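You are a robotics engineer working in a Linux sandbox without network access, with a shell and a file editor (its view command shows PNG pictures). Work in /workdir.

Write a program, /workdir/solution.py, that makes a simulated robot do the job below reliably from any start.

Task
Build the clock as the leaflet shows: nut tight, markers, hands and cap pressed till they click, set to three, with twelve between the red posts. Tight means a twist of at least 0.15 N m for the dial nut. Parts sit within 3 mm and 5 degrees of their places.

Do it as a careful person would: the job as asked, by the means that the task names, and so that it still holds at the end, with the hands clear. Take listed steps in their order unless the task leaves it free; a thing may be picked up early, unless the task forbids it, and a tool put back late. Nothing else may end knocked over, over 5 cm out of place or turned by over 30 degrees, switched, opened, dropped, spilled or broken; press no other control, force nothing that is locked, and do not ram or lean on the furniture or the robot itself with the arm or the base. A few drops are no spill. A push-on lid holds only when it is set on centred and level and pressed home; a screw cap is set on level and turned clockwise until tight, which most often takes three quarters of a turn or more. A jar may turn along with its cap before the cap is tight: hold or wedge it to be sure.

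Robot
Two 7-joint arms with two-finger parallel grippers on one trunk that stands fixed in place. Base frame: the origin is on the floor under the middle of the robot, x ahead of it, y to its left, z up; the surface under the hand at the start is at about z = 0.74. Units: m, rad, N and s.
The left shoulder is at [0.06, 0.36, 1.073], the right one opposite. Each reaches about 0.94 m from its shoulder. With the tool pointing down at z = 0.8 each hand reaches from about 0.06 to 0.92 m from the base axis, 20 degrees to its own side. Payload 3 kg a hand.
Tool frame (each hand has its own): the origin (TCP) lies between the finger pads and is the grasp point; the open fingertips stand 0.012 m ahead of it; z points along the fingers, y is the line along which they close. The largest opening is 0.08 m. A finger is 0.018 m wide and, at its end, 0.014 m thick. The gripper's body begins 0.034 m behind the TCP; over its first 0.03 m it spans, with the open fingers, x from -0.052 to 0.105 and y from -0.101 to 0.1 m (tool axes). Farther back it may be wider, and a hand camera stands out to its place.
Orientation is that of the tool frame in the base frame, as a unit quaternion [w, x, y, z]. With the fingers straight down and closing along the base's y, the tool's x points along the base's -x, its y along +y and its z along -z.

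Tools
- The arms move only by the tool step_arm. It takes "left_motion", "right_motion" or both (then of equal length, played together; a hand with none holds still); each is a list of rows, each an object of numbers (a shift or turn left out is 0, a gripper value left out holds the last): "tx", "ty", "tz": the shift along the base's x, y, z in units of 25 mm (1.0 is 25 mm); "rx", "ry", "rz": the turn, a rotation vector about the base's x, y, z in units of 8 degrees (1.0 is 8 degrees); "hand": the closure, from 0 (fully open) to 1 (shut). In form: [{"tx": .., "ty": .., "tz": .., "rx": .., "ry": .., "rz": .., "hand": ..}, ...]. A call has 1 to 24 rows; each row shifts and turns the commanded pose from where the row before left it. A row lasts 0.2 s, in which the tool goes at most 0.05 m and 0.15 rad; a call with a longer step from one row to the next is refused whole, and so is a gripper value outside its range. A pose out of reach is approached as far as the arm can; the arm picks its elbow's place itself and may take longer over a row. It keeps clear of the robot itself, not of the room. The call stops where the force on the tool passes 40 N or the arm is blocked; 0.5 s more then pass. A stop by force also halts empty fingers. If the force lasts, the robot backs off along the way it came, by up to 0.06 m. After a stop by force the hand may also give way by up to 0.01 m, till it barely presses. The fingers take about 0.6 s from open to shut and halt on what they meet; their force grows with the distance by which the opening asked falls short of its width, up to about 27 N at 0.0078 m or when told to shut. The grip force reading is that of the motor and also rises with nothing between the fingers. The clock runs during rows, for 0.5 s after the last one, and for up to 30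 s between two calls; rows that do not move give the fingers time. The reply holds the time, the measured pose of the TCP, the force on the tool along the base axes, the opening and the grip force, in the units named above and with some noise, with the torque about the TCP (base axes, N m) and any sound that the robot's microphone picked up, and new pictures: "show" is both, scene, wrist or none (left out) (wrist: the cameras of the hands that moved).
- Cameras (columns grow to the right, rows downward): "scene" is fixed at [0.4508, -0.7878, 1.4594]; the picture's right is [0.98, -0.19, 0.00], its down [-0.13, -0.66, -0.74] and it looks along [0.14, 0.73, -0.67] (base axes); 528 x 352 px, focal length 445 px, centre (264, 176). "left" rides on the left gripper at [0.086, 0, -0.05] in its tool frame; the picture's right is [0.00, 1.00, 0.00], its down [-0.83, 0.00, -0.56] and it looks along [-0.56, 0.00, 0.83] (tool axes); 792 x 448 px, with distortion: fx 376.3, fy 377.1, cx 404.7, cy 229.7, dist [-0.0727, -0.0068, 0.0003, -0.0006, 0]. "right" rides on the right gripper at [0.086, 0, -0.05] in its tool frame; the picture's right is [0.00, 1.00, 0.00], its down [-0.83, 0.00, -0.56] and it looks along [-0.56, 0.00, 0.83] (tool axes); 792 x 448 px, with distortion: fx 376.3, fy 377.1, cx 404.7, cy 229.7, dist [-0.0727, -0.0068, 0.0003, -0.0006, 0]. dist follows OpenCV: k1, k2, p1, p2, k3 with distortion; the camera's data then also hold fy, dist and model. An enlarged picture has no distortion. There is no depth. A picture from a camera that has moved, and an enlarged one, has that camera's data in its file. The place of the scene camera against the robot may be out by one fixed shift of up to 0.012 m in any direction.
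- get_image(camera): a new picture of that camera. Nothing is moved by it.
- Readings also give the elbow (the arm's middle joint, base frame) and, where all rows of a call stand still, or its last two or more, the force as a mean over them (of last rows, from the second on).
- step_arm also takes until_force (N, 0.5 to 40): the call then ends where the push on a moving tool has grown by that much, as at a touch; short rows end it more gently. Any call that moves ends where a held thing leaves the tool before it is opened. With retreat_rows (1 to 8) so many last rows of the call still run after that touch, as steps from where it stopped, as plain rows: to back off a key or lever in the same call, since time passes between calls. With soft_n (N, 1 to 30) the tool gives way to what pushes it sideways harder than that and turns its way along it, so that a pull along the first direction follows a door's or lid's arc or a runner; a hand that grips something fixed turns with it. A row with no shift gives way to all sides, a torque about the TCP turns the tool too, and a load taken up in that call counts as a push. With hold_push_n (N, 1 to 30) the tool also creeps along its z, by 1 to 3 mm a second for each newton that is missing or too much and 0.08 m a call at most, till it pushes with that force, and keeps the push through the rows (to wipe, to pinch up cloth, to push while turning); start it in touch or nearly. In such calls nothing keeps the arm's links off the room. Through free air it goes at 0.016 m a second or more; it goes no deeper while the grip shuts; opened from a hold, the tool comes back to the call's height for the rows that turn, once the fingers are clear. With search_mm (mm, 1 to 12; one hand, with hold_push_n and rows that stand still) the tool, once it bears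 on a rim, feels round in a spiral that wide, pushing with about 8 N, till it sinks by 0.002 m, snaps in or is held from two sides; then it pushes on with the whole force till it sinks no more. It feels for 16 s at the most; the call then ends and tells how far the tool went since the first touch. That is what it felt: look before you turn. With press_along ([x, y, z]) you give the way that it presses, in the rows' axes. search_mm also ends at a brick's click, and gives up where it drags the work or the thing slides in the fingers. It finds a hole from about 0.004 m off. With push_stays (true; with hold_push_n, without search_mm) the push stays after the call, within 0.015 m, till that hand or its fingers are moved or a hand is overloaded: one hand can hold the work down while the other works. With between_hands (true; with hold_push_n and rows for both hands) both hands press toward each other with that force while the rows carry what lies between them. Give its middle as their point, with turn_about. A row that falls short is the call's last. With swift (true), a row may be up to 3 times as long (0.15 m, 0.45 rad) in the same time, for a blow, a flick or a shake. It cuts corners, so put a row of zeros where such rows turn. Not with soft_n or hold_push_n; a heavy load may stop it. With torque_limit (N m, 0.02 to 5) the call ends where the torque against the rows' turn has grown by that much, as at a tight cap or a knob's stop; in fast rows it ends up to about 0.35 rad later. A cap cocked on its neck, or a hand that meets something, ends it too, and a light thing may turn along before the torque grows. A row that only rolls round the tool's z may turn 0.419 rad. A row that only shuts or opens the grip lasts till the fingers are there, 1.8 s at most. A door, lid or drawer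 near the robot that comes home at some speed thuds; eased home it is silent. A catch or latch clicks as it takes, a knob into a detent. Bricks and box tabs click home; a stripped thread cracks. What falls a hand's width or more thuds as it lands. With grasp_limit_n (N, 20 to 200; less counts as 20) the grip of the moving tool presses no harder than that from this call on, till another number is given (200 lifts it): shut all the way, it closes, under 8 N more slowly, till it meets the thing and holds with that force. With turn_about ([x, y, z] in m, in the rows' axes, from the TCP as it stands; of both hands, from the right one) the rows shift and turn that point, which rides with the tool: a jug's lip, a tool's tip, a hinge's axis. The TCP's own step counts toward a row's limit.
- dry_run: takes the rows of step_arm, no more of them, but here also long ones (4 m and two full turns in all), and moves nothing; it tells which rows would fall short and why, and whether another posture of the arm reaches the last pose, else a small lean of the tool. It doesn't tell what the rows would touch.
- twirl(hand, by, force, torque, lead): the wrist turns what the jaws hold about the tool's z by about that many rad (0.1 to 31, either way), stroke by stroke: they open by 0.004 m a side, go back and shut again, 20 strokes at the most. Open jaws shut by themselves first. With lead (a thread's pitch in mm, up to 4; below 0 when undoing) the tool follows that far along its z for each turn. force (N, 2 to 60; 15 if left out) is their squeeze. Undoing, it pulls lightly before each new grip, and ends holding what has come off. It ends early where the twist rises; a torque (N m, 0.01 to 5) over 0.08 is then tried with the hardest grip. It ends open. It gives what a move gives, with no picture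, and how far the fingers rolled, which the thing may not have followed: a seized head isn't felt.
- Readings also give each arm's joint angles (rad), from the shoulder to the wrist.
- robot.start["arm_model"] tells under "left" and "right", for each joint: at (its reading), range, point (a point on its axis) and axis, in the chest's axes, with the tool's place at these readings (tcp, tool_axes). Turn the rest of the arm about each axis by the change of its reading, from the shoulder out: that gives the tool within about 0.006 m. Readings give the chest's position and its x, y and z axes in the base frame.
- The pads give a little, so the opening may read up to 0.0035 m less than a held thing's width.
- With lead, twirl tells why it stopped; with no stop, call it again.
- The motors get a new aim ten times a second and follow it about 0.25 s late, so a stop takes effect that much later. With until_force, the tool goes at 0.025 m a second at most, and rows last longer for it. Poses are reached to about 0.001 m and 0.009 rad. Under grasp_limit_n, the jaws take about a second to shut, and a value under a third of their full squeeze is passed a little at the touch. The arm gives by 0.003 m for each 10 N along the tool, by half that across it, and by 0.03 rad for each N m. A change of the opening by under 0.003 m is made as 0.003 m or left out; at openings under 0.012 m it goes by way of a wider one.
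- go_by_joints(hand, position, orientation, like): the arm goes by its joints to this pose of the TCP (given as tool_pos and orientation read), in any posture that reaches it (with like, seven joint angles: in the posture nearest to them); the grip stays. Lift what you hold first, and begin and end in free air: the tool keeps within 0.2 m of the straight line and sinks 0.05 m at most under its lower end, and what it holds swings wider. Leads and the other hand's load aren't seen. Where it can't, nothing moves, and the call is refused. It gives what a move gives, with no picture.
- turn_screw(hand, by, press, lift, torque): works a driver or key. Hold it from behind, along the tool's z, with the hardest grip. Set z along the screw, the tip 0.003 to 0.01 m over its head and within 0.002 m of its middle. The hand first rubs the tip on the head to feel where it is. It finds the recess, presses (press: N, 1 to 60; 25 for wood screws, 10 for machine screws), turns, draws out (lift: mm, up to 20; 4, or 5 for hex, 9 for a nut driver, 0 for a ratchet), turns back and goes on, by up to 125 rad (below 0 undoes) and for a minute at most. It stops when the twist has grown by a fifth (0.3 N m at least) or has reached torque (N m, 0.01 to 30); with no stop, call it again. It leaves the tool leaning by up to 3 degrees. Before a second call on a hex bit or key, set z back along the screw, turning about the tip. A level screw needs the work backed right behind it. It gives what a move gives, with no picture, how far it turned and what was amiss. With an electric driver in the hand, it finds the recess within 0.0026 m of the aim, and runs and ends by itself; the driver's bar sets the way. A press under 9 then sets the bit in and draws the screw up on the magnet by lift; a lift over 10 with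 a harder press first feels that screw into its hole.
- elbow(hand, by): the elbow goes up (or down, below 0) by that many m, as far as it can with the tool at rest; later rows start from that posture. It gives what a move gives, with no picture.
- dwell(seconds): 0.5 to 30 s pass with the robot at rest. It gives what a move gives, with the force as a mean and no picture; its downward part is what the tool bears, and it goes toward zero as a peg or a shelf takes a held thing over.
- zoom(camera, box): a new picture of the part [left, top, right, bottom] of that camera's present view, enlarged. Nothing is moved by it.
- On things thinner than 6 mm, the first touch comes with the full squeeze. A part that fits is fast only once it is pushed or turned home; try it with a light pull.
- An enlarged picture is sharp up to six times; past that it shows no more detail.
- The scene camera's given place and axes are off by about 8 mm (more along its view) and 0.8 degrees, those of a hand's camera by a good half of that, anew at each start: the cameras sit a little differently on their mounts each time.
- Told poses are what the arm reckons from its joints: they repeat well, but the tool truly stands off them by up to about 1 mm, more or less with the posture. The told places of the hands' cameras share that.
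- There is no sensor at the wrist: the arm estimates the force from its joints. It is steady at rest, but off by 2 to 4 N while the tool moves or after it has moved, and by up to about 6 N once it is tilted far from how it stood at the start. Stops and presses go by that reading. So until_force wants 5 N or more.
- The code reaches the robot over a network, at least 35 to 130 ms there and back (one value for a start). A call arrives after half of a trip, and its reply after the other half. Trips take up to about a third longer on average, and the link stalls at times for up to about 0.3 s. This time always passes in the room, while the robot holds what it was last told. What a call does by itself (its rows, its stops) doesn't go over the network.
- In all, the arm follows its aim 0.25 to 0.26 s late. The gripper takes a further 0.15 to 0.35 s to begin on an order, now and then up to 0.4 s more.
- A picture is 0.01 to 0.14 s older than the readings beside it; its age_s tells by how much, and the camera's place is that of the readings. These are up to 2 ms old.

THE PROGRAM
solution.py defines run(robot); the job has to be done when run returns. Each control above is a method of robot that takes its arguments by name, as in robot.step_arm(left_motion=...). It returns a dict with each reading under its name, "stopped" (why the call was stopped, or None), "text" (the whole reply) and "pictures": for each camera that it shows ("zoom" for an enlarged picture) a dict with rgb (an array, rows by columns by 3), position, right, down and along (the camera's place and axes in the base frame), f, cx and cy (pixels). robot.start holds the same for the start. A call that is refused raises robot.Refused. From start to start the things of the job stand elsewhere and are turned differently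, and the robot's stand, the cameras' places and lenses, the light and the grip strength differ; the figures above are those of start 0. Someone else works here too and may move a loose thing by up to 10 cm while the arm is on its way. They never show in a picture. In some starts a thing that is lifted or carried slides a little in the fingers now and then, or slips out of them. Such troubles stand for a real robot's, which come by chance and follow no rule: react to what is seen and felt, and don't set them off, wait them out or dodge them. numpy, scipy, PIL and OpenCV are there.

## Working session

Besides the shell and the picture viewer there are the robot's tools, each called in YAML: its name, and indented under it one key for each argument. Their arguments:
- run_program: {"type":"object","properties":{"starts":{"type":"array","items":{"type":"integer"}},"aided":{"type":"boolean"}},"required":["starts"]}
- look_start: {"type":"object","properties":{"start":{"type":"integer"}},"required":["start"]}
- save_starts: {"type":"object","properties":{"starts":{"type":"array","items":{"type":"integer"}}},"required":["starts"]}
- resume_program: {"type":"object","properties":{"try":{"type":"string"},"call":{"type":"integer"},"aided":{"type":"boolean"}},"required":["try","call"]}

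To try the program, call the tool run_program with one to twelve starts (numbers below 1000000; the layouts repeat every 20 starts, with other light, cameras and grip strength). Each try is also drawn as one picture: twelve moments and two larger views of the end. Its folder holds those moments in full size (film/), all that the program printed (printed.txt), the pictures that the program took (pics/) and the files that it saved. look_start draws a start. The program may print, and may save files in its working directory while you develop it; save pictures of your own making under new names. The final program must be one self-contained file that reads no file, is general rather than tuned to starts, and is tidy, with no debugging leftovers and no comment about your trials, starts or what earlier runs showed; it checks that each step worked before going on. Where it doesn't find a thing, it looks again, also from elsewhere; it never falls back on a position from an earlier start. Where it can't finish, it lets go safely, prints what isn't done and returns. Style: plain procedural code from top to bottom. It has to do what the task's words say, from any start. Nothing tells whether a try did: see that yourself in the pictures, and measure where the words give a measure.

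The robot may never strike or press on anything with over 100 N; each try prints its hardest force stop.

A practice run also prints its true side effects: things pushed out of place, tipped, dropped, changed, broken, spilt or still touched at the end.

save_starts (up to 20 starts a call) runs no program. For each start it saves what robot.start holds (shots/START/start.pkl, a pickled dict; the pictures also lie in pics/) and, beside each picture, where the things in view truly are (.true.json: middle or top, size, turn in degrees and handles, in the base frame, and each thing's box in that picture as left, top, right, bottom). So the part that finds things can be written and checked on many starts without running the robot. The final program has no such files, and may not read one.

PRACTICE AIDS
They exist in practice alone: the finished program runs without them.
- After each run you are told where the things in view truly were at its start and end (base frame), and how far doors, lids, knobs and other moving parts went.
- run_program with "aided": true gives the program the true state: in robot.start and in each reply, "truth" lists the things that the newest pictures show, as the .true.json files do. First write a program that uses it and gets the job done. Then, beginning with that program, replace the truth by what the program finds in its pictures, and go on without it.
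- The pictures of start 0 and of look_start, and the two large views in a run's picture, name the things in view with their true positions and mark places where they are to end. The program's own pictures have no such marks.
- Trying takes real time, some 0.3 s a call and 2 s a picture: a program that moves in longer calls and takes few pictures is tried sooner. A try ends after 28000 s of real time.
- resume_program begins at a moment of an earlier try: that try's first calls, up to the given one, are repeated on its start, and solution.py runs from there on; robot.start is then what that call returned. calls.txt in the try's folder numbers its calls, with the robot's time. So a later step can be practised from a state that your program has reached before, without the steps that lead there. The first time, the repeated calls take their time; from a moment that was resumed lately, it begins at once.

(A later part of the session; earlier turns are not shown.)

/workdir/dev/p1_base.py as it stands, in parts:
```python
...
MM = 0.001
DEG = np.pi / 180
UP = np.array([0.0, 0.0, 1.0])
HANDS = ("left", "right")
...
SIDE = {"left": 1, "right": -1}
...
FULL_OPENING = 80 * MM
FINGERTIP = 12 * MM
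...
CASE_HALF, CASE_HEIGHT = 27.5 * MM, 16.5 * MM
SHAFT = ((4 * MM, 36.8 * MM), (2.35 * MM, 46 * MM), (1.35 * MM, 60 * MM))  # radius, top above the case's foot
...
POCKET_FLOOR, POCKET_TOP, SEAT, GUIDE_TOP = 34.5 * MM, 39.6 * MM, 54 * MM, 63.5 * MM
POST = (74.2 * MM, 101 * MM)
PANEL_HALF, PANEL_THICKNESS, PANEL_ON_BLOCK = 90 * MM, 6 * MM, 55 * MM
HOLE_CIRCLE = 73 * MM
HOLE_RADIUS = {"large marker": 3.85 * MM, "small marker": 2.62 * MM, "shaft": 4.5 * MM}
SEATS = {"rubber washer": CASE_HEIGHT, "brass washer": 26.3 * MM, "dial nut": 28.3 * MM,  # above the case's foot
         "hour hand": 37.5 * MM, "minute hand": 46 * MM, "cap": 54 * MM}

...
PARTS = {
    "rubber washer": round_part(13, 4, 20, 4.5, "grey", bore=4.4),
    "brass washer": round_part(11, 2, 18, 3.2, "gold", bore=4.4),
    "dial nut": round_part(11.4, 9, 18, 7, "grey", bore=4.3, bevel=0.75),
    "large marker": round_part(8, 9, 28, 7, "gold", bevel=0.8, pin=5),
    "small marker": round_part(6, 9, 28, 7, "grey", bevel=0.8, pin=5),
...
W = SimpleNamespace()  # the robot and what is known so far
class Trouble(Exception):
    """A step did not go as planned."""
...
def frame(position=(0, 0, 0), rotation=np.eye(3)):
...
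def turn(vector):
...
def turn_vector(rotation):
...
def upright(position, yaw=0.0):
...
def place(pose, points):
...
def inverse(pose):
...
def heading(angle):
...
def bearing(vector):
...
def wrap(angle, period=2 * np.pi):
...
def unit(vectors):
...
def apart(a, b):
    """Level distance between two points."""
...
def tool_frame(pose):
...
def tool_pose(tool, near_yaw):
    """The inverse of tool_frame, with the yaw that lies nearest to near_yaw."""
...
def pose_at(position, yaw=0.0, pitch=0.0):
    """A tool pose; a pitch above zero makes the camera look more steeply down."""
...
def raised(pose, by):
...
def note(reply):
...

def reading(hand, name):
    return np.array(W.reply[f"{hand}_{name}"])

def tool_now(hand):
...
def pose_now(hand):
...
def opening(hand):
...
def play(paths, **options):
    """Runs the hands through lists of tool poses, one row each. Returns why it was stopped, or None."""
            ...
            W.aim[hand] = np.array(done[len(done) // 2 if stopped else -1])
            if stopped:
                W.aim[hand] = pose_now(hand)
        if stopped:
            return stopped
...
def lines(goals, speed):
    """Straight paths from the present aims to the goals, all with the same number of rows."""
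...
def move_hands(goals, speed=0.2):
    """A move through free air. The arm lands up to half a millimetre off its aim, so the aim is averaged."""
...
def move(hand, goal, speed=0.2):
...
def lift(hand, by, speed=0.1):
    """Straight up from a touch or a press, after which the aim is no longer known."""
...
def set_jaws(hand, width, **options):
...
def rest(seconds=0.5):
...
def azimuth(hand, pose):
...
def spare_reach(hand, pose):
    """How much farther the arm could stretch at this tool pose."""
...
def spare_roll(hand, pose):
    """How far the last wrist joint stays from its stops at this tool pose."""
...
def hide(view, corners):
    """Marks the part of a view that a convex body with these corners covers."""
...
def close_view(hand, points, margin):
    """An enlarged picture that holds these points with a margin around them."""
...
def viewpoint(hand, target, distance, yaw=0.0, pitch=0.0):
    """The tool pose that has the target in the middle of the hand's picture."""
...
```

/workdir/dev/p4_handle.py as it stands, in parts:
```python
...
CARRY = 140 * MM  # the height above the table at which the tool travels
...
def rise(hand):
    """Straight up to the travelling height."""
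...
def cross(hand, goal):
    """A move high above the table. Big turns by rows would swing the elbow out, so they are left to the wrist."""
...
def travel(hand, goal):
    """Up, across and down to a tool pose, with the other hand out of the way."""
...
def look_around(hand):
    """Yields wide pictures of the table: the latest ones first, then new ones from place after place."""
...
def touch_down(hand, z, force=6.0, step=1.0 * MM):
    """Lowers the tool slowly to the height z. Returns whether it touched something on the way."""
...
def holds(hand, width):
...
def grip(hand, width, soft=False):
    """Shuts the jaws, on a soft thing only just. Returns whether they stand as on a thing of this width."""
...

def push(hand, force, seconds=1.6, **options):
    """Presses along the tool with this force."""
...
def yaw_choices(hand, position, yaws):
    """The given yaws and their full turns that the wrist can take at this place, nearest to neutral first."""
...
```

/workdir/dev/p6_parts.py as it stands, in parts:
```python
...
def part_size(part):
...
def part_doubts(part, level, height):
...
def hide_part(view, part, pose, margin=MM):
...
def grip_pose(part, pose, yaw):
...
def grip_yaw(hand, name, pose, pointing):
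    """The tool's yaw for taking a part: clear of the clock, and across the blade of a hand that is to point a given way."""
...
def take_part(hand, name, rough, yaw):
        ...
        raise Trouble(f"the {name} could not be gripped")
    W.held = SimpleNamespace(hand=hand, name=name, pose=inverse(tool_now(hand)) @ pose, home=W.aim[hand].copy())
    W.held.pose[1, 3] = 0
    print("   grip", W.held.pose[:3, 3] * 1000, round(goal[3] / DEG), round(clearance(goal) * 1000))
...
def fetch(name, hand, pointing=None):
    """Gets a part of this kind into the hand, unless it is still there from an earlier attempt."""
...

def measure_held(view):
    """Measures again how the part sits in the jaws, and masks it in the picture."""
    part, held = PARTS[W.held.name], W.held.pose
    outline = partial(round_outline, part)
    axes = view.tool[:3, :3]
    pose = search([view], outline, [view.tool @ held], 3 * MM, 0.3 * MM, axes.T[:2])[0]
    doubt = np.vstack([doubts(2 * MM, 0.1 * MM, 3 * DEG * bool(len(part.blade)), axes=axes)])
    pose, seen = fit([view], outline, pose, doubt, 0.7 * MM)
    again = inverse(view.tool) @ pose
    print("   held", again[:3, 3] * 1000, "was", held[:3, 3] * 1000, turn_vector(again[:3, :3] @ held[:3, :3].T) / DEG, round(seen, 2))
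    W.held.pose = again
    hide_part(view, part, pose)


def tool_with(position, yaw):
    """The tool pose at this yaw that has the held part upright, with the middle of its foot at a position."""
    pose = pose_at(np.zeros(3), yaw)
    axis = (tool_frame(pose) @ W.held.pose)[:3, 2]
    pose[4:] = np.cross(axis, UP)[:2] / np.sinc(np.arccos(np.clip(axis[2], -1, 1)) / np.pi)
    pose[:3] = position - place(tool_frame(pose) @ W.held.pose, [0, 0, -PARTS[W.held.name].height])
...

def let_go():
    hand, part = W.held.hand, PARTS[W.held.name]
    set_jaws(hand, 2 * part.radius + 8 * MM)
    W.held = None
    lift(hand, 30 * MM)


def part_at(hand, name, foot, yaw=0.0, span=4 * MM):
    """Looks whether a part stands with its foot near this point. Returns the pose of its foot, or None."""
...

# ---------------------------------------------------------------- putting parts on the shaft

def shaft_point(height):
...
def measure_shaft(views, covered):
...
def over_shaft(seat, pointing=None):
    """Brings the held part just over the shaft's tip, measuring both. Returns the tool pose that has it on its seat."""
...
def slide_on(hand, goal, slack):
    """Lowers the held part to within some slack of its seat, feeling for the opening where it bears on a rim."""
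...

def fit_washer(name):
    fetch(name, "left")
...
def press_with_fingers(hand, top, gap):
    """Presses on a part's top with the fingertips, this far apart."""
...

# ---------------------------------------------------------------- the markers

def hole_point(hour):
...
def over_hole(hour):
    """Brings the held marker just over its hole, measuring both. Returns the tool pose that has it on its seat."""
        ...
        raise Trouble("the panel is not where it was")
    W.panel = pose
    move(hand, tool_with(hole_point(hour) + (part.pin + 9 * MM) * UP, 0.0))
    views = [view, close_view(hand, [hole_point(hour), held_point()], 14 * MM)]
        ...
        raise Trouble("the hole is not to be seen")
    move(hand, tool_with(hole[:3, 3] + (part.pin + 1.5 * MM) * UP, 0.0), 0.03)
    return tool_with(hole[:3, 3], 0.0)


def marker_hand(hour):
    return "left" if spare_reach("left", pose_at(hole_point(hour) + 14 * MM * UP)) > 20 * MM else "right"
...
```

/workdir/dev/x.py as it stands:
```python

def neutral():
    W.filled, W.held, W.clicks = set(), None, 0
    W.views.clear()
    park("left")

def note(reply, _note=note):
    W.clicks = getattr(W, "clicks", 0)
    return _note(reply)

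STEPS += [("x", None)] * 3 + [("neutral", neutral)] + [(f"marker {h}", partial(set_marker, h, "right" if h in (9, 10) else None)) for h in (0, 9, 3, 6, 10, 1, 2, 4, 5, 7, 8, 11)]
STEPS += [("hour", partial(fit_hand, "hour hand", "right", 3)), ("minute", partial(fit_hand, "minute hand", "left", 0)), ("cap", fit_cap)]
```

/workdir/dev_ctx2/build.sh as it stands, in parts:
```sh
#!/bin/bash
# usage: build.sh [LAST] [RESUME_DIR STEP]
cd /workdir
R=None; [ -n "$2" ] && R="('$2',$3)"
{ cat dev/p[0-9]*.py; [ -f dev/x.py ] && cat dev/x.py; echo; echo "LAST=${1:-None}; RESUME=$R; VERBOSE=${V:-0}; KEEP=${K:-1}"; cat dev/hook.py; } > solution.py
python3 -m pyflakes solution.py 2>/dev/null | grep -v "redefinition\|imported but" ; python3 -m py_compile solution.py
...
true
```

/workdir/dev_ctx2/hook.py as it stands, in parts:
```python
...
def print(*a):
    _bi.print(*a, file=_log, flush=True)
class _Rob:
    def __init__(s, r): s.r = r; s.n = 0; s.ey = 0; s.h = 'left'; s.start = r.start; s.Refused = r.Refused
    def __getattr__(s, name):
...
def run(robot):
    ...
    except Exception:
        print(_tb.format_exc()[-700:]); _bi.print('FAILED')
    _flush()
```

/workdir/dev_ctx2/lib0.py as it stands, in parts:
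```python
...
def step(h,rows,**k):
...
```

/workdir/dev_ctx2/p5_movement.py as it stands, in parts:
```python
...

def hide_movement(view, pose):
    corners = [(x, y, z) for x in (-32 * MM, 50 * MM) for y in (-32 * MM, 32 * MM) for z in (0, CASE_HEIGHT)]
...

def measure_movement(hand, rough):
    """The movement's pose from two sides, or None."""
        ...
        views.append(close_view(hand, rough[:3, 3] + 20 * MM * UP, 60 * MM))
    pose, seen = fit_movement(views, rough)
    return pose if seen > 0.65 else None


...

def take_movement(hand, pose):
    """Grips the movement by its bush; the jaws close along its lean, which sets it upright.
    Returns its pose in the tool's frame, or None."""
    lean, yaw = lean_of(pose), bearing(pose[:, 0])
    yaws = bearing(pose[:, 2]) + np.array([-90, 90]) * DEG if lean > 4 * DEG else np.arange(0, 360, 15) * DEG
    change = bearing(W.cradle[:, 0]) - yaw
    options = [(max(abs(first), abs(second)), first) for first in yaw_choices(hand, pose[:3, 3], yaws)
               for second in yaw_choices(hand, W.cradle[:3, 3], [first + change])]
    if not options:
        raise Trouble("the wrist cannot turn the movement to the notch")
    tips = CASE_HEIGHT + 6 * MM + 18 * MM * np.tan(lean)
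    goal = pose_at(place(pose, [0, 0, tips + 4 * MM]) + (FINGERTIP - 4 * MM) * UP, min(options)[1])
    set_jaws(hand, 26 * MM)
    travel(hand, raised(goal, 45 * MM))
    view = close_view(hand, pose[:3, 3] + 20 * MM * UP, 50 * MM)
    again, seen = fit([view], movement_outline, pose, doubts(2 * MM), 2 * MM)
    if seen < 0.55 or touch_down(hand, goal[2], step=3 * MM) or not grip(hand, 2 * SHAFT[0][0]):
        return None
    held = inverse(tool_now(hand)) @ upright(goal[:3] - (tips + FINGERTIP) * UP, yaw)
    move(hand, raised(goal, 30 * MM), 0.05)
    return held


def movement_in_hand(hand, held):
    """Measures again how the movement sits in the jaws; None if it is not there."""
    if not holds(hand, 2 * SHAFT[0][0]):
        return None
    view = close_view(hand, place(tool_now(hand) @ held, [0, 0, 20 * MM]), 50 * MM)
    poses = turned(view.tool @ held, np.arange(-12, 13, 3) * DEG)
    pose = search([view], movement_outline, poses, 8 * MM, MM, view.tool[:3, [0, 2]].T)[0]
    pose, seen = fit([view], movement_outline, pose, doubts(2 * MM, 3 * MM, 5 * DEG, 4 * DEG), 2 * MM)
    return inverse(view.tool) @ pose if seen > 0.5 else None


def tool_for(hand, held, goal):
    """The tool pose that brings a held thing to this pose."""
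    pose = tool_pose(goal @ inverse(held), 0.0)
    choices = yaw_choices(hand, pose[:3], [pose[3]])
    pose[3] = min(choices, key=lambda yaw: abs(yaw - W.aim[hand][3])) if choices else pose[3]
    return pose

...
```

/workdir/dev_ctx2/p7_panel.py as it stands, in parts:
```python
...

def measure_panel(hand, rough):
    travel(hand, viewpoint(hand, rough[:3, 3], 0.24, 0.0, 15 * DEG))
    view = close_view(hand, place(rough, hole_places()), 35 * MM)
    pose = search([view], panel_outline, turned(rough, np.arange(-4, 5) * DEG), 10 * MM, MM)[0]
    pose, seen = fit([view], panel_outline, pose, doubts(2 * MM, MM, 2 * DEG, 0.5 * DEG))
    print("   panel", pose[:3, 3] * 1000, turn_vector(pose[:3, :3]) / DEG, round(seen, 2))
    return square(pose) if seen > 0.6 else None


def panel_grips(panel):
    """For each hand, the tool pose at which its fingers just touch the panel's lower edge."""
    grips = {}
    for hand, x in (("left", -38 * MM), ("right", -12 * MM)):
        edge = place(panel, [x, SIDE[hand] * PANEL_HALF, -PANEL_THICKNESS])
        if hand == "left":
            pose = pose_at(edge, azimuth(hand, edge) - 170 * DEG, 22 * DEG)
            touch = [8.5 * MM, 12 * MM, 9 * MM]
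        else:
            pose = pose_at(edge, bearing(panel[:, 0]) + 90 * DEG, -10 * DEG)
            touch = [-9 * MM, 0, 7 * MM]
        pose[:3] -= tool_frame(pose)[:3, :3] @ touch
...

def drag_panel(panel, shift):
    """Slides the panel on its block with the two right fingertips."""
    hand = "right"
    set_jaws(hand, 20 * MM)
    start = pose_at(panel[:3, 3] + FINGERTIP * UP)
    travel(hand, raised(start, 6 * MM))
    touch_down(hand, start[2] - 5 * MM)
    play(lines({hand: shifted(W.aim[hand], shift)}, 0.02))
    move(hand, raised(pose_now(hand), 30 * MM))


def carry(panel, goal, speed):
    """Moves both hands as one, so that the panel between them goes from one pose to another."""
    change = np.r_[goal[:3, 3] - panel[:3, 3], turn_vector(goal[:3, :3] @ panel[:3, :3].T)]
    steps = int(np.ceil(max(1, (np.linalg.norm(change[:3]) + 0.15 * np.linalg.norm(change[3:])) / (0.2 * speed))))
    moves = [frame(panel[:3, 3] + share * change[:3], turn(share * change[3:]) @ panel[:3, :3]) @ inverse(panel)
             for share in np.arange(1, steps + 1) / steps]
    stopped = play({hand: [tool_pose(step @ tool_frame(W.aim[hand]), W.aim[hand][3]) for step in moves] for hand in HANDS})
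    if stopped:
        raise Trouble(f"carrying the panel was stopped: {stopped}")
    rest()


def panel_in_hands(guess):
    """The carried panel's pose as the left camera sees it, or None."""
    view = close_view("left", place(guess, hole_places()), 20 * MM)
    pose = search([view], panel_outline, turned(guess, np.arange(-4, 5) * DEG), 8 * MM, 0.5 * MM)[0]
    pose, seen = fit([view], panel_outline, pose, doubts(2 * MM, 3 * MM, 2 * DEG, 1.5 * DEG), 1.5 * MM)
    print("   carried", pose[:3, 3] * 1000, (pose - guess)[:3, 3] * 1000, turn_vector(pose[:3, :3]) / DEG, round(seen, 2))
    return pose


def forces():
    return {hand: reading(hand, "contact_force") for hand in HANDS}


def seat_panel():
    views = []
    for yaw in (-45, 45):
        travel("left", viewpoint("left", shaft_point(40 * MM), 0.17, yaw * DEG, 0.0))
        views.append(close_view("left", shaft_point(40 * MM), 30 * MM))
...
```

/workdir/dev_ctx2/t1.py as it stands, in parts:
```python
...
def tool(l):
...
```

View /workdir/tmp/a.png

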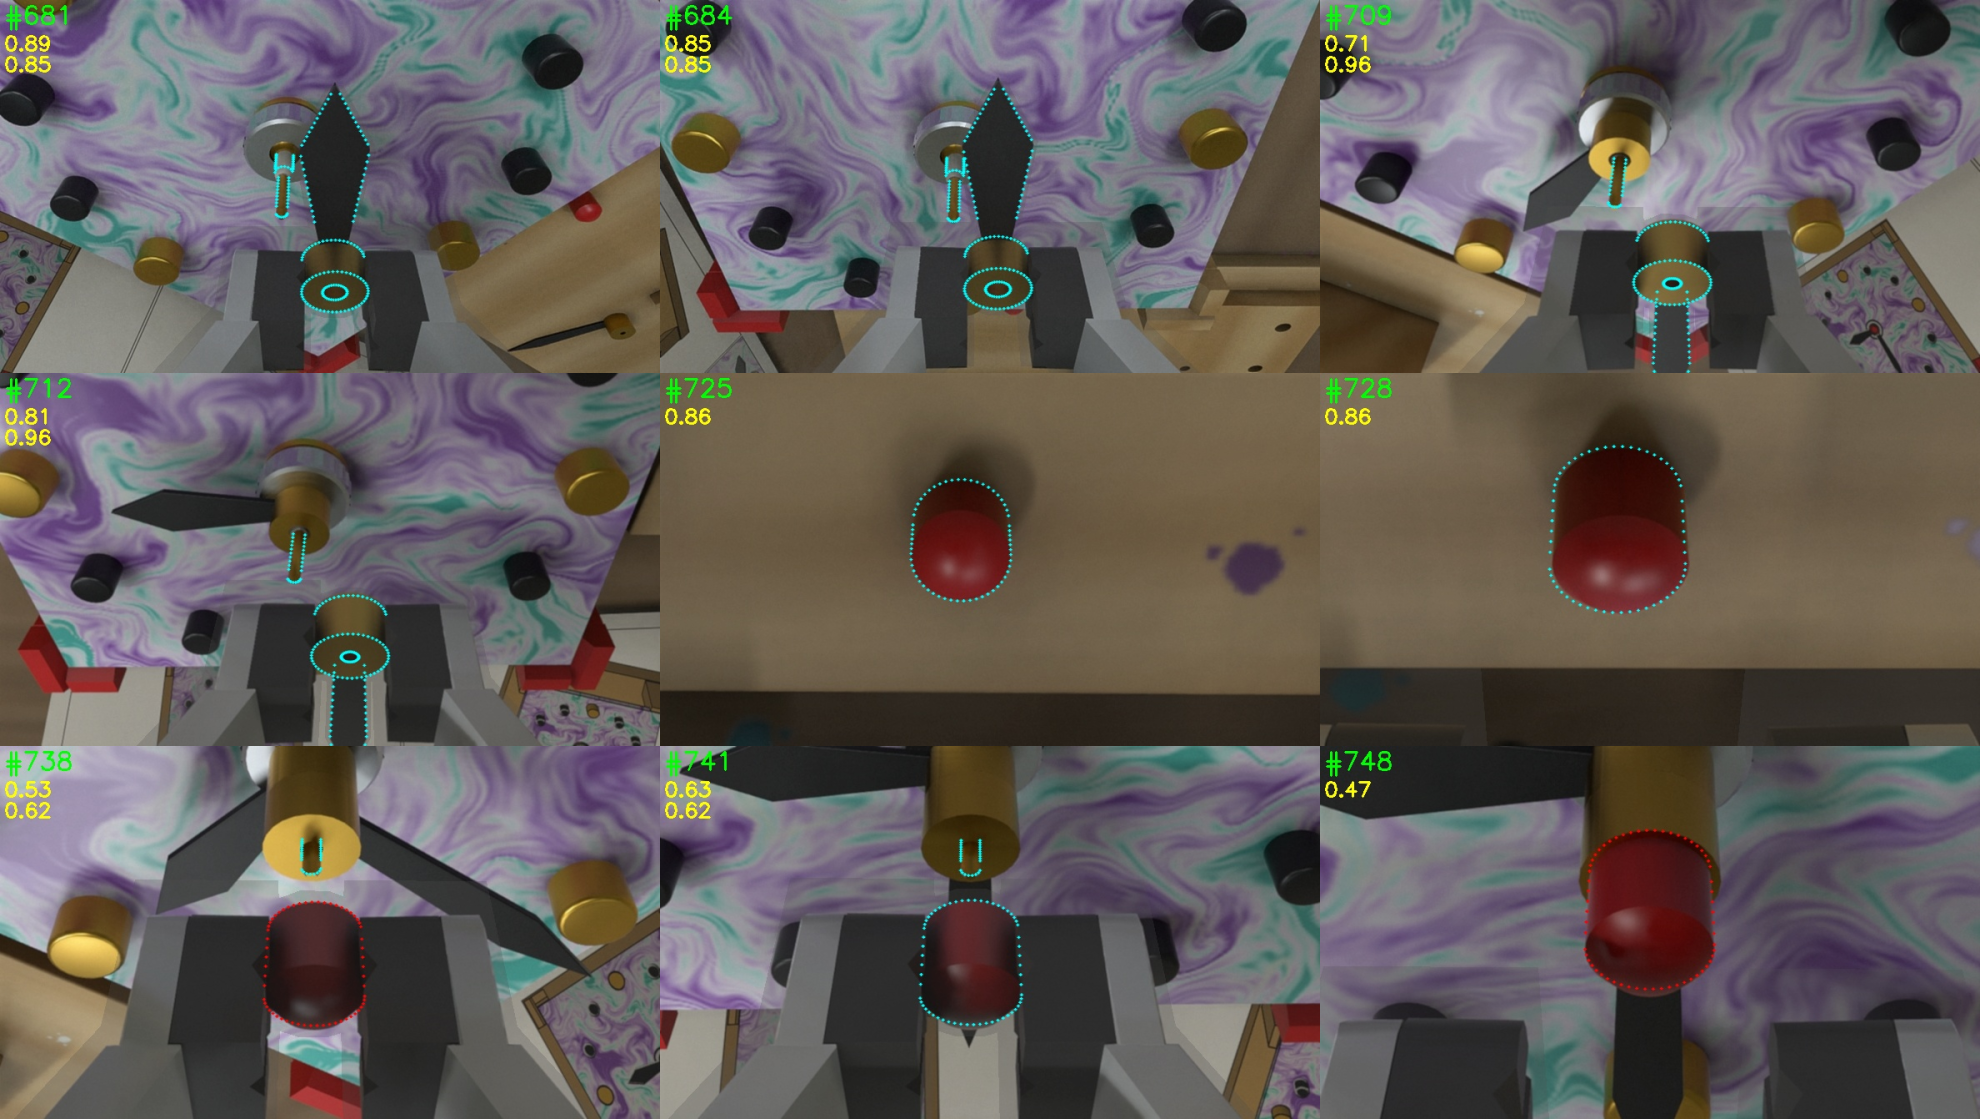

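```bash
cd /workdir
python3 - <<'EOF'
def sub(p, old, new):
    s=open(p).read(); assert s.count(old)==1, (p, old, s.count(old)); open(p,'w').write(s.replace(old,new))
def between(p, a, b, new):
    s=open(p).read(); i=s.index(a); j=s.index(b,i) if b else len(s); open(p,'w').write(s[:i]+new+s[j:])
p='dev/p1_base.py'
sub(p,'"hour hand": 37.5 * MM, "minute hand": 46 * MM, "cap": 54 * MM}','"hour hand": 39.6 * MM, "minute hand": 48.2 * MM, "cap": 56.2 * MM}')
sub(p,'''def reading(hand, name):''','''def reading(hand, name):''')
sub(p,'''        if stopped:
            return stopped
    return None''','''        if stopped and "left the tool" in stopped and W.held is not None:
            raise Trouble(f"the {W.held.name} slipped out of the fingers")
        if stopped:
            return stopped
    return None''')

p='dev/p5_movement.py'
between(p,'def hide_movement','def measure_movement','''def cradle_guesses(hand):
    if W.cradle is not None:
        yield W.cradle
    for view in look_around(hand):
        rough = find_cradle(view)
        if rough is not None:
            yield rough


def measure_cradle(hand):
    """Takes a close look at the cradle, and looks around for it if it is not where it was. What it bears moves with it."""
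    for rough in cradle_guesses(hand):
        travel(hand, viewpoint(hand, rough[:3, 3] + 30 * MM * UP, 0.27, 0.0, 15 * DEG))
        view = close_view(hand, place(rough, [(x, y, SEAT) for x in (-0.1, 0.1) for y in (-0.1, 0.1)]), 20 * MM)
        start = upright(np.r_[rough[:2, 3], W.table], bearing(rough[:, 0]))
        pose = search([view], cradle_outline, turned(start, np.arange(-4, 5) * DEG), 8 * MM, MM)[0]
        pose, seen = fit([view], cradle_outline, pose, doubts(2 * MM, 0.3 * MM, 2 * DEG), 1.5 * MM)
        print("   cradle", pose[:3, 3] * 1000, round(bearing(pose[:, 0]) / DEG, 1), round(seen, 2))
        if seen > 0.5:
            W.cradle = pose
            W.movement = pose @ frame(POCKET_FLOOR * UP)
            W.panel = pose @ frame((SEAT + PANEL_THICKNESS) * UP)
            return
    raise Trouble("the cradle was not found")


''')
sub(p,'''    pose, seen = fit_movement(views, rough)
''','''    pose, seen = fit_movement(views, rough)
    print("   movement", pose[:3, 3] * 1000, turn_vector(pose[:3, :3]) / DEG, round(seen, 2))
''')
between(p,'def take_movement',None,'''def take_movement(hand, pose):
    """Grips the movement by its bush; the jaws close along its lean, which sets it upright."""
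    lean, yaw = lean_of(pose), bearing(pose[:, 0])
    yaws = bearing(pose[:, 2]) + np.array([-90, 90]) * DEG if lean > 4 * DEG else np.arange(0, 360, 15) * DEG
    change = bearing(W.cradle[:, 0]) - yaw
    options = [(max(abs(first), abs(second)), first) for first in yaw_choices(hand, pose[:3, 3], yaws)
               for second in yaw_choices(hand, W.cradle[:3, 3], [first + change])]
    if not options:
        raise Trouble("the wrist cannot turn the movement to the notch")
    tips = CASE_HEIGHT + 6 * MM + 18 * MM * np.tan(lean)
    goal = pose_at(place(pose, [0, 0, tips + 4 * MM]) + (FINGERTIP - 4 * MM) * UP, min(options)[1])
    set_jaws(hand, 26 * MM)
    travel(hand, raised(goal, 45 * MM))
    view = close_view(hand, pose[:3, 3] + 20 * MM * UP, 50 * MM)
    seen = fit([view], movement_outline, pose, doubts(2 * MM), 2 * MM)[1]
    if seen < 0.55 or touch_down(hand, goal[2], step=3 * MM) or not grip(hand, 2 * SHAFT[0][0]):
        raise Trouble("the movement could not be gripped")
    held = inverse(tool_now(hand)) @ upright(goal[:3] - (tips + FINGERTIP) * UP, yaw)
    W.held = SimpleNamespace(hand=hand, name="movement", width=2 * SHAFT[0][0], pose=held, home=goal)
    move(hand, raised(goal, 30 * MM), 0.05)
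    rise(hand)


def measure_held_movement():
    """Measures again how the movement sits in the jaws."""
    hand, held = W.held.hand, W.held.pose
    view = close_view(hand, place(tool_now(hand) @ held, [0, 0, 20 * MM]), 50 * MM)
    poses = turned(view.tool @ held, np.arange(-12, 13, 3) * DEG)
    pose = search([view], movement_outline, poses, 8 * MM, MM, view.tool[:3, [0, 2]].T)[0]
    pose, seen = fit([view], movement_outline, pose, doubts(2 * MM, 3 * MM, 5 * DEG, 4 * DEG), 2 * MM)
    change = inverse(view.tool @ held) @ pose
    print("   held movement", change[:3, 3] * 1000, turn_vector(change[:3, :3]) / DEG, round(seen, 2))
    if not holds(hand, W.held.width):
        raise Trouble("the movement slipped out of the fingers")
    if seen > 0.5:
        W.held.pose = inverse(view.tool) @ pose


def tool_for(goal):
    """The tool pose that brings the held thing to this pose."""
    hand = W.held.hand
    pose = tool_pose(goal @ inverse(W.held.pose), 0.0)
    choices = yaw_choices(hand, pose[:3], [pose[3]])
    pose[3] = min(choices, key=lambda yaw: abs(yaw - W.aim[hand][3])) if choices else pose[3]
    return pose


def locate_movement(hand):
    for view in look_around(hand):
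        for rough in find_movements(view):
            pose = measure_movement(hand, rough)
            if pose is not None:
                return pose
    raise Trouble("the movement was not found")


def in_pocket(pose):
    off = inverse(W.movement) @ pose
    return np.linalg.norm(off[:3, 3]) < 2.5 * MM and np.linalg.norm(turn_vector(off[:3, :3])) < 4 * DEG


def lower_movement():
    """Lays the held movement into the cradle's pocket, with its hanger in the notch on the red side."""
    hand = W.held.hand
    measure_held_movement()
    travel(hand, raised(tool_for(W.movement), 40 * MM))
    view = close_view(hand, place(W.cradle, [(x, y, SEAT) for x in (-0.1, 0.1) for y in (-0.1, 0.1)]), 20 * MM)
    corners = [(x, y, z) for x in (-32 * MM, 50 * MM) for y in (-32 * MM, 32 * MM) for z in (0, CASE_HEIGHT)]
    hide(view, place(view.tool @ W.held.pose, corners))
    pose, seen = fit([view], cradle_outline, W.cradle, doubts(MM), 1.5 * MM)
    print("   cradle again", (pose - W.cradle)[:3, 3] * 1000, round(seen, 2))
    measure_held_movement()
    goal = tool_for(W.movement)
    move(hand, raised(goal, 9 * MM), 0.1)
    touch_down(hand, goal[2] - 4 * MM)
    print("   movement down", (pose_now(hand) - goal)[:3] * 1000)
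    let_go()


def seat_movement():
    hand = "right"
    if W.cradle is None:
        measure_cradle(hand)
    pose = locate_movement(hand) if W.held is None else None
    for _ in range(3):
        if W.held is None:
            if in_pocket(pose):
                W.movement = pose
                return
            take_movement(hand, pose)
        lower_movement()
        pose = measure_movement(hand, W.movement)
        if pose is None:
            raise Trouble("the movement is not in the cradle")
    raise Trouble("the movement does not sit in its pocket")
''')

p='dev/p4_handle.py'
sub(p,'''def push(hand''','''def let_go():
    hand, width = W.held.hand, W.held.width
    W.held = None
    set_jaws(hand, width + 8 * MM)
    lift(hand, 30 * MM)


def push(hand''')

p='dev/p6_parts.py'
sub(p,'''    W.held = SimpleNamespace(hand=hand, name=name, pose=inverse(tool_now(hand)) @ pose, home=W.aim[hand].copy())
''','''    W.held = SimpleNamespace(hand=hand, name=name, width=2 * part.radius, pose=inverse(tool_now(hand)) @ pose, home=goal)
''')
between(p,'def let_go','def part_at','')
between(p,'def measure_held(','def tool_with','''def measure_held(view):
    """Measures again how the part sits in the jaws, and masks it in the picture."""
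    part, held = PARTS[W.held.name], W.held.pose
    if not holds(W.held.hand, W.held.width):
        raise Trouble(f"the {W.held.name} slipped out of the fingers")
    outline = partial(round_outline, part)
    axes = view.tool[:3, :3]
    pose = search([view], outline, [view.tool @ held], 3 * MM, 0.3 * MM, axes.T[:2])[0]
    doubt = doubts(2 * MM, 0.1 * MM, 3 * DEG * bool(len(part.blade)), axes=axes)
    pose, seen = fit([view], outline, pose, doubt, 0.7 * MM)
    again = inverse(view.tool) @ pose
    print("   held", again[:3, 3] * 1000, "was", held[:3, 3] * 1000, turn_vector(again[:3, :3] @ held[:3, :3].T) / DEG, round(seen, 2))
    if abs(again[0, 3] - held[0, 3]) < 1.3 * MM:
        again[0, 3] = (again[0, 3] + held[0, 3]) / 2
    W.held.pose = again
    hide_part(view, part, pose)


''')
between(p,'def part_at','# ---------------------------------------------------------------- putting parts on the shaft','''def part_at(hand, name, foot, pointing=None):
    """Looks whether a part stands at this point or up to a few millimetres higher. Returns the pose of its foot, or None."""
    part = PARTS[name]
    outline = partial(round_outline, part)
    for yaw in (0, -60 * DEG, 40 * DEG):
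        travel(hand, pose_at(foot + 52 * MM * UP, yaw))
        tip = place(upright(foot, pointing or 0.0), [part_size(part), 0, 0])
        view = close_view(hand, [foot + part.height * UP, tip], part.radius + 10 * MM)
        poses = [upright(foot + (part.height + up) * UP, pointing or 0.0) for up in np.arange(-MM, 5 * MM, 0.4 * MM)]
        pose = search([view], outline, poses, 1.2 * MM, 0.4 * MM, [heading(yaw + np.pi / 2), np.zeros(3)])[0]
        if len(part.blade):
            pose = search([view], outline, turned(pose, np.arange(-180, 180) * DEG), 0, 0.4 * MM)[0]
        pose, seen = fit([view], outline, pose, part_doubts(part, 0.3 * MM, MM), 0.7 * MM)
        print("   sits", name, (pose[:3, 3] - foot - part.height * UP) * 1000, round(wrap(bearing(pose[:, 0]) - (pointing or 0)) / DEG, 1), round(seen, 2), bool(tint_fits(view, name, pose)))
        if seen > 0.55:
            return pose @ frame(-part.height * UP)
    return None


def already_there(hand, name, foot, pointing=None):
    """Whether an earlier attempt has left the part in its place."""
    return W.attempt > 0 and W.held is None and part_at(hand, name, foot, pointing) is not None


''')
between(p,'def fit_washer','# ---------------------------------------------------------------- the markers','''def press_with_fingers(hand, name, foot, force):
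    """Presses on a part's top with the fingertips, which stand to both sides of the shaft if it goes through."""
    part = PARTS[name]
    pose = pose_at(foot + (part.height + FINGERTIP) * UP)
    set_jaws(hand, {"hour hand": 6 * MM, "minute hand": 6 * MM}.get(name, 3 * part.bore))
    travel(hand, raised(pose, 8 * MM))
    touch_down(hand, pose[2] - 3 * MM)
    push(hand, force)
    print("   top press", (pose_now(hand) - pose)[:3] * 1000)
    lift(hand, 30 * MM)


def fit_washer(name):
    hand = "left"
    if not already_there(hand, name, shaft_point(SEATS[name])):
        fetch(name, hand)
        slide_on(hand, over_shaft(SEATS[name]), 4 * MM)
        let_go()
    for _ in range(3):
        foot = shaft_point(SEATS[name])
        pose = part_at(hand, name, foot)
        if pose is not None and pose[2, 3] < foot[2] + 1.5 * MM:
            return
        press_with_fingers(hand, name, foot, 6)
    raise Trouble(f"the {name} does not lie flat in its place")


def follow_wrist(hand):
    """Takes up the tool's pose after the wrist has turned by itself."""
    W.aim[hand][3] = SIDE[hand] * reading(hand, "joint angles")[6] + azimuth(hand, W.aim[hand])
    W.aim[hand] = pose_now(hand)


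def nut_is_tight(hand):
    """Whether a short further turn meets a twist well over the one asked for."""
    width = 2 * PARTS["dial nut"].radius
    if spare_roll(hand, W.aim[hand] - np.r_[0, 0, 0, 30 * DEG, 0, 0]) < 0:
        move(hand, W.aim[hand] + np.r_[0, 0, 0, 45 * DEG, 0, 0])
    gripped, start = grip(hand, width), W.aim[hand].copy()
    stopped = play({hand: [start - np.r_[0, 0, 0, angle, 0, 0] for angle in np.arange(3, 16, 3) * DEG]}, torque_limit=NUT_TWIST)
    print("   twist", round((pose_now(hand) - start)[3] / DEG, 1), stopped)
    set_jaws(hand, width + 10 * MM)
    return gripped and stopped is not None and "torque" in stopped


def tighten_nut():
    hand, name = "left", "dial nut"
    part = PARTS[name]
    pose = part_at(hand, name, shaft_point(SEATS[name] + 3 * MM)) if W.attempt and W.held is None else None
    if pose is None:
        fetch(name, hand)
        slide_on(hand, over_shaft(SEATS[name]), 8.2 * MM)
        W.held = None
    else:
        set_jaws(hand, 2 * part.radius + 10 * MM)
        move(hand, grip_pose(part, frame(part.height * UP) @ pose, W.aim[hand][3]), 0.03)
    for _ in range(6):
        stopped = note(W.robot.twirl(hand=hand, by=31, force=15, torque=NUT_TWIST, lead=NUT_PITCH / MM))["stopped"]
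        follow_wrist(hand)
        if stopped and nut_is_tight(hand):
            break
    else:
        raise Trouble("the dial nut does not come tight")
    lift(hand, 30 * MM)
    foot = shaft_point(SEATS[name])
    pose = part_at(hand, name, foot)
    if pose is None or pose[2, 3] > foot[2] + 1.5 * MM:
        raise Trouble("the dial nut is not down on its washer")


def click_home(hand, name, foot):
    """Presses the held part home, and then with the fingertips if no click was heard."""
    if W.held is not None:
        push(hand, 20)
        print("   pushed", W.clicks)
        let_go()
    for force in (28, 34):
        if W.clicks:
            return
        if part_at(hand, name, foot) is None:
            raise Trouble(f"the {name} is not in its place")
        press_with_fingers(hand, name, foot, force)
    if not W.clicks:
        raise Trouble(f"the {name} does not click")


def set_hand(hand, name, pointing):
    """Checks where a mounted hand points, and turns it by its hub if it is off."""
    part = PARTS[name]
    for _ in range(3):
        pose = part_at(hand, name, shaft_point(SEATS[name]), pointing)
        if pose is None:
            break
        error = wrap(pointing - bearing(pose[:, 0]))
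        if abs(error) < 2.5 * DEG:
            return
        yaw = grip_yaw(hand, name, frame(part.height * UP) @ pose, pointing)
        goal = grip_pose(part, frame(part.height * UP) @ pose, yaw)
        set_jaws(hand, 2 * part.radius + 8 * MM)
        travel(hand, raised(goal, 25 * MM))
        move(hand, goal, 0.03)
        grip(hand, 2 * part.radius)
        play(lines({hand: goal + np.r_[0, 0, 0, error, 0, 0]}, 0.03), torque_limit=0.2)
        set_jaws(hand, 2 * part.radius + 8 * MM)
        lift(hand, 30 * MM)
    raise Trouble(f"the {name} does not point as it should")


def fit_hand(name, hand, hour):
    pointing = bearing(W.cradle[:, 0]) - hour * np.pi / 6
    if not already_there(hand, name, shaft_point(SEATS[name]), pointing):
        fetch(name, hand, pointing)
        slide_on(hand, over_shaft(SEATS[name], pointing), 3 * MM)
    click_home(hand, name, shaft_point(SEATS[name]))
    set_hand(hand, name, pointing)


def fit_cap():
    hand, name = "left", "cap"
    if not already_there(hand, name, shaft_point(SEATS[name])):
        fetch(name, hand)
        slide_on(hand, over_shaft(SEATS[name]), 2.2 * MM)
    click_home(hand, name, shaft_point(SEATS[name]))


''')
between(p,'def marker_hand',None,'''def left_reach(hour):
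    return spare_reach("left", pose_at(hole_point(hour) + 14 * MM * UP))


def set_marker(name):
    """Sets a marker into one of the empty holes of its size, the farthest first: those may need the right hand."""
    if W.attempt == 0:
        W.hour = min((hour for hour in range(12) if hole_kind(hour) == name and hour not in W.filled), key=left_reach)
    hand = W.held.hand if W.held else "left" if left_reach(W.hour) > 20 * MM else "right"
    if not already_there(hand, name, hole_point(W.hour)):
        fetch(name, hand)
        slide_on(hand, over_hole(W.hour), 3 * MM)
    click_home(hand, name, hole_point(W.hour))
    W.filled.add(W.hour)
''')
sub(p,'''    move(hand, tool_with(hole[:3, 3] + (part.pin + 1.5 * MM) * UP, 0.0), 0.03)
    return tool_with(hole[:3, 3], 0.0)''','''    middle = (hole[:3, 3] + hole_point(hour)) / 2
    move(hand, tool_with(middle + (part.pin + 1.5 * MM) * UP, 0.0), 0.03)
    return tool_with(middle, 0.0)''')
sub(p,'''    W.panel = pose
''','''    W.movement, W.cradle = (pose @ inverse(W.panel) @ thing for thing in (W.movement, W.cradle)) if False else (W.movement, W.cradle)
    W.movement[:2, 3] += (pose - W.panel)[:2, 3]
    W.panel = pose
''')
sub(p,'''    W.movement, W.cradle = (pose @ inverse(W.panel) @ thing for thing in (W.movement, W.cradle)) if False else (W.movement, W.cradle)
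''','')
sub('dev/p1_base.py','''PANEL_HALF, PANEL_THICKNESS''','''NUT_PITCH, NUT_TWIST = 1 * MM, 0.24
PANEL_HALF, PANEL_THICKNESS''') if False else None
s=open('dev/p1_base.py').read(); s=s.replace('HOLE_CIRCLE = 73 * MM\n','HOLE_CIRCLE = 73 * MM\nNUT_PITCH, NUT_TWIST = 1 * MM, 0.24  # the twist in N m, with a margin over the 0.15 asked for\n'); open('dev/p1_base.py','w').write(s)

p='dev/p7_panel.py'
between(p,'def measure_panel','def panel_grips','''def measure_panel(hand, rough):
    travel(hand, viewpoint(hand, rough[:3, 3], 0.24, 0.0, 15 * DEG))
    view = close_view(hand, place(rough, hole_places()), 35 * MM)
    pose = search([view], panel_outline, turned(rough, np.arange(-8, 9) * DEG), 16 * MM, MM)[0]
    pose = fit([view], panel_outline, pose, doubts(4 * MM, 8 * MM, 3 * DEG, 4 * DEG), 4 * MM)[0]
    pose, seen = fit([view], panel_outline, pose, doubts(2 * MM, MM, 2 * DEG, 0.5 * DEG))
    print("   panel", pose[:3, 3] * 1000, turn_vector(pose[:3, :3]) / DEG, round(seen, 2))
    return pose if seen > 0.6 else None


def locate_panel():
    for view in look_around("right"):
        rough = find_panel(view, W.table + PANEL_ON_BLOCK)
        panel = None if rough is None else measure_panel("right", rough)
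        if panel is not None:
            return square(panel)
    raise Trouble("the panel was not found")


''')
between(p,'def drag_panel',None,'''def drag_panel(panel, shift):
    """Slides the panel on what bears it with the two right fingertips. Returns its new pose."""
    hand = "right"
    start = pose_at(panel[:3, 3] + FINGERTIP * UP)
    set_jaws(hand, 24 * MM)
    travel(hand, raised(start, 8 * MM))
    touch_down(hand, start[2] - 6 * MM, 8)
    play(lines({hand: shifted(W.aim[hand], shift)}, 0.02))
    lift(hand, 30 * MM)
    moved = measure_panel(hand, frame(shift) @ panel)
    return locate_panel() if moved is None else square(moved)


def panel_in_hands(guess):
    """The pose of the panel between the hands, as the left camera sees it."""
    view = close_view("left", place(guess, hole_places()), 20 * MM)
    pose = search([view], panel_outline, turned(guess, np.arange(-4, 5) * DEG), 8 * MM, 0.5 * MM)[0]
    pose, seen = fit([view], panel_outline, pose, doubts(2 * MM, 3 * MM, 2 * DEG, 1.5 * DEG), 1.5 * MM)
    print("   carried", pose[:3, 3] * 1000, (pose - guess)[:3, 3] * 1000, turn_vector(pose[:3, :3]) / DEG, round(seen, 2))
    if seen < 0.4:
        raise Trouble("the panel is not between the hands")
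    return pose


def carry(panel, goal, speed):
    """Moves both hands as one, so that the panel goes from one pose to another. Returns where it then is."""
    change = np.r_[goal[:3, 3] - panel[:3, 3], turn_vector(goal[:3, :3] @ panel[:3, :3].T)]
    steps = int(np.ceil(max(1, (np.linalg.norm(change[:3]) + 0.15 * np.linalg.norm(change[3:])) / (0.2 * speed))))
    moves = [frame(panel[:3, 3] + share * change[:3], turn(share * change[3:]) @ panel[:3, :3]) @ inverse(panel)
             for share in np.arange(1, steps + 1) / steps]
    stopped = play({hand: [tool_pose(step @ tool_frame(W.aim[hand]), W.aim[hand][3]) for step in moves] for hand in HANDS})
    if stopped:
        raise Trouble(f"carrying the panel was stopped: {stopped}")
    return panel_in_hands(goal)


def across():
    """The level direction from the left hand to the right one."""
    return unit(np.r_[(W.aim["right"] - W.aim["left"])[:2], 0])


def close_hands(by, speed):
    play(lines({hand: shifted(W.aim[hand], SIDE[hand] * by * across()) for hand in HANDS}, speed))


def clasp_panel(panel):
    """Brings a hand to either side of the panel and presses them together."""
    grips, gap = panel_grips(panel), 7 * MM
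    print("   spare", [(round(spare_reach(h, grips[h]), 3), round(spare_roll(h, grips[h]) / DEG)) for h in HANDS])
    inward = unit(np.r_[(grips["right"] - grips["left"])[:2], 0])
    wide = {hand: shifted(grips[hand], -SIDE[hand] * gap * inward) for hand in HANDS}
    set_jaws("left", 0)
    set_jaws("right", FULL_OPENING)
    travel("right", raised(wide["right"], 0.1))
    cross("left", shifted(wide["left"], [-0.08, 0.12, 0.1]))
    move("left", raised(wide["left"], 0.1))
    move_hands({hand: raised(wide[hand], 20 * MM) for hand in HANDS}, 0.1)
    if apart(panel_in_hands(panel)[:3, 3], panel[:3, 3]) > 5 * MM or any(touch_down(hand, wide[hand][2], 8, 2 * MM) for hand in HANDS):
        raise Trouble("the hands do not come down beside the panel")
    rest()
    free = {hand: reading(hand, "contact_force") for hand in HANDS}
    close_hands(gap, 0.02)
    for _ in range(16):
        rest()
        squeeze = [-SIDE[hand] * (reading(hand, "contact_force") - free[hand]) @ inward for hand in HANDS]
        if np.mean(squeeze) > 15:
            print("   squeeze", np.array(squeeze), _)
            return
        close_hands(0.8 * MM, 0.02)
    raise Trouble("the hands do not close on the panel")


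def carry_panel(panel):
    """Lifts the clasped panel over the shaft and lowers it down the bush, trying a little to each side if it bears on it."""
    def over(height, aside=np.zeros(3)):
        return upright(shaft_point(height + PANEL_THICKNESS) + aside, bearing(square(W.cradle)[:, 0]))

    panel, bush = panel_in_hands(panel), SHAFT[0][1]
    high = over(SHAFT[-1][1] + 15 * MM)
    panel = carry(panel, frame((high[2, 3] - panel[2, 3]) * UP) @ panel, 0.03)
    panel = carry(panel, high, 0.06)
    panel = carry(panel, over(SHAFT[-1][1] + 3 * MM), 0.015)
    for aside in [np.zeros(3), *(0.8 * MM * heading(np.arange(6) * np.pi / 3))]:
        panel = carry(panel, over(bush + 2 * MM, aside), 0.015)
        panel = carry(panel, over(bush - 3 * MM, aside), 0.015)
        if panel[2, 3] < over(bush - 1.5 * MM)[2, 3]:
            panel = carry(panel, over(27 * MM), 0.015)
            carry(panel, over(22 * MM), 0.015)
            return


def seat_panel():
    views = []
    for yaw in (-45, 45):
        travel("left", viewpoint("left", shaft_point(40 * MM), 0.17, yaw * DEG, 0.0))
        views.append(close_view("left", shaft_point(40 * MM), 30 * MM))
    measure_shaft(views, 27 * MM)
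    panel = locate_panel()
    if apart(panel[:3, 3], W.movement[:3, 3]) > 12 * MM:
        short = 30 * MM - spare_reach("left", panel_grips(panel)["left"])
        if short > 5 * MM and W.attempt == 0:
            panel = drag_panel(panel, panel[:3, :3] @ np.array([-1, 1, 0]) * min(0.75 * short, 40 * MM))
        try:
            W.two = True
            clasp_panel(panel)
            carry_panel(panel)
        finally:
            close_hands(-10 * MM, 0.01)
            W.aim = {hand: pose_now(hand) for hand in HANDS}
            move_hands({hand: raised(W.aim[hand], max(0.0, W.table + 0.17 - W.aim[hand][2])) for hand in HANDS}, 0.1)
            W.two = False
        W.views.clear()
        panel = measure_panel("right", W.panel)
    for _ in range(4):
        if panel is None:
            break
        if abs(panel[2, 3] - W.panel[2, 3]) < 1.5 * MM and lean_of(panel) < 1.2 * DEG and apart(panel[:3, 3], W.cradle[:3, 3]) < 3 * MM:
            return
        panel = drag_panel(panel, np.r_[(W.cradle - panel)[:2, 3], 0])
    raise Trouble("the panel does not lie in the cradle")
''')
EOF
cat > dev/p9_run.py <<'EOF'


# ---------------------------------------------------------------- the job

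def regroup():
    """After a trouble: the hands up, keeping what they still hold, and a fresh look at where the clock stands."""
    rest()
    if W.held is not None and not holds(W.held.hand, W.held.width):
        W.held = None
    W.views.clear()
    for hand in HANDS:
        W.aim[hand] = pose_now(hand)
        if W.aim[hand][2] < W.table + CARRY - 3 * MM and (W.held is None or W.held.hand != hand):
            set_jaws(hand, min(opening(hand) + 6 * MM, FULL_OPENING))
        rise(hand)
    if W.cradle is not None:
        measure_cradle(W.held.hand if W.held else "left")


def persist(name, step):
    """Tries a step until it has worked. Returns whether it has."""
    W.clicks = 0
    for W.attempt in range(5):
        try:
            if W.attempt:
                regroup()
            step()
            return True
        except (Trouble, W.robot.Refused) as trouble:
            print(f"TROUBLE {name}: {trouble}")
    return False


STEPS = [("calibrating the left camera", partial(calibrate, "left")),
         ("calibrating the right camera", partial(calibrate, "right")),
         ("movement", seat_movement),
         ("rubber washer", partial(fit_washer, "rubber washer")),
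         ("panel", seat_panel),
         ("brass washer", partial(fit_washer, "brass washer")),
         ("dial nut", tighten_nut),
         *[(f"large marker {count + 1}", partial(set_marker, "large marker")) for count in range(4)],
         *[(f"small marker {count + 1}", partial(set_marker, "small marker")) for count in range(8)],
         ("hour hand", partial(fit_hand, "hour hand", "right", 3)),
         ("minute hand", partial(fit_hand, "minute hand", "left", 0)),
         ("cap", fit_cap)]
EOF
rm dev/x.py
python3 - <<'EOF'
p='/workdir/dev/hook.py'; s=open(p).read()
s=s.replace("            step()\n","            if not persist(name, step): _bi.print('GAVE UP', name); break\n")
s=s.replace("    _bi.print(*a, file=_log, flush=True)\n","    _bi.print(*a, file=_log, flush=True)\n    if str(a[0]).startswith('TROUBLE'): _bi.print(str(a[0])[8:110])\n")
s=s.replace("print(_tb.format_exc()[-700:])","print(_tb.format_exc()[-900:])")
open(p,'w').write(s)
EOF
cat > dev/s.sh <<'EOF'
#!/bin/bash
# summary of a run's log, one line per step; s.sh RUN [first step [last step]]
grep -v "^  #" /workdir/runs/$1/log.txt | cut -c1-150 | sed 's/  */ /g; s/\[ /[/g; s/ \]/]/g' | awk -v a=${2:-0} -v b=${3:-99} '/^==/{on=($3>=a&&$3<=b); if(on)printf "\n%s:",$0;next}on{printf "%s;",$0}' | cut -c1-${C:-1000}; echo
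EOF
chmod +x dev/s.sh; K=1 dev/build.sh; df -h /workdir | tail -1
```

```text
/dev/vda        252G  3.0G   79G   4% /
```

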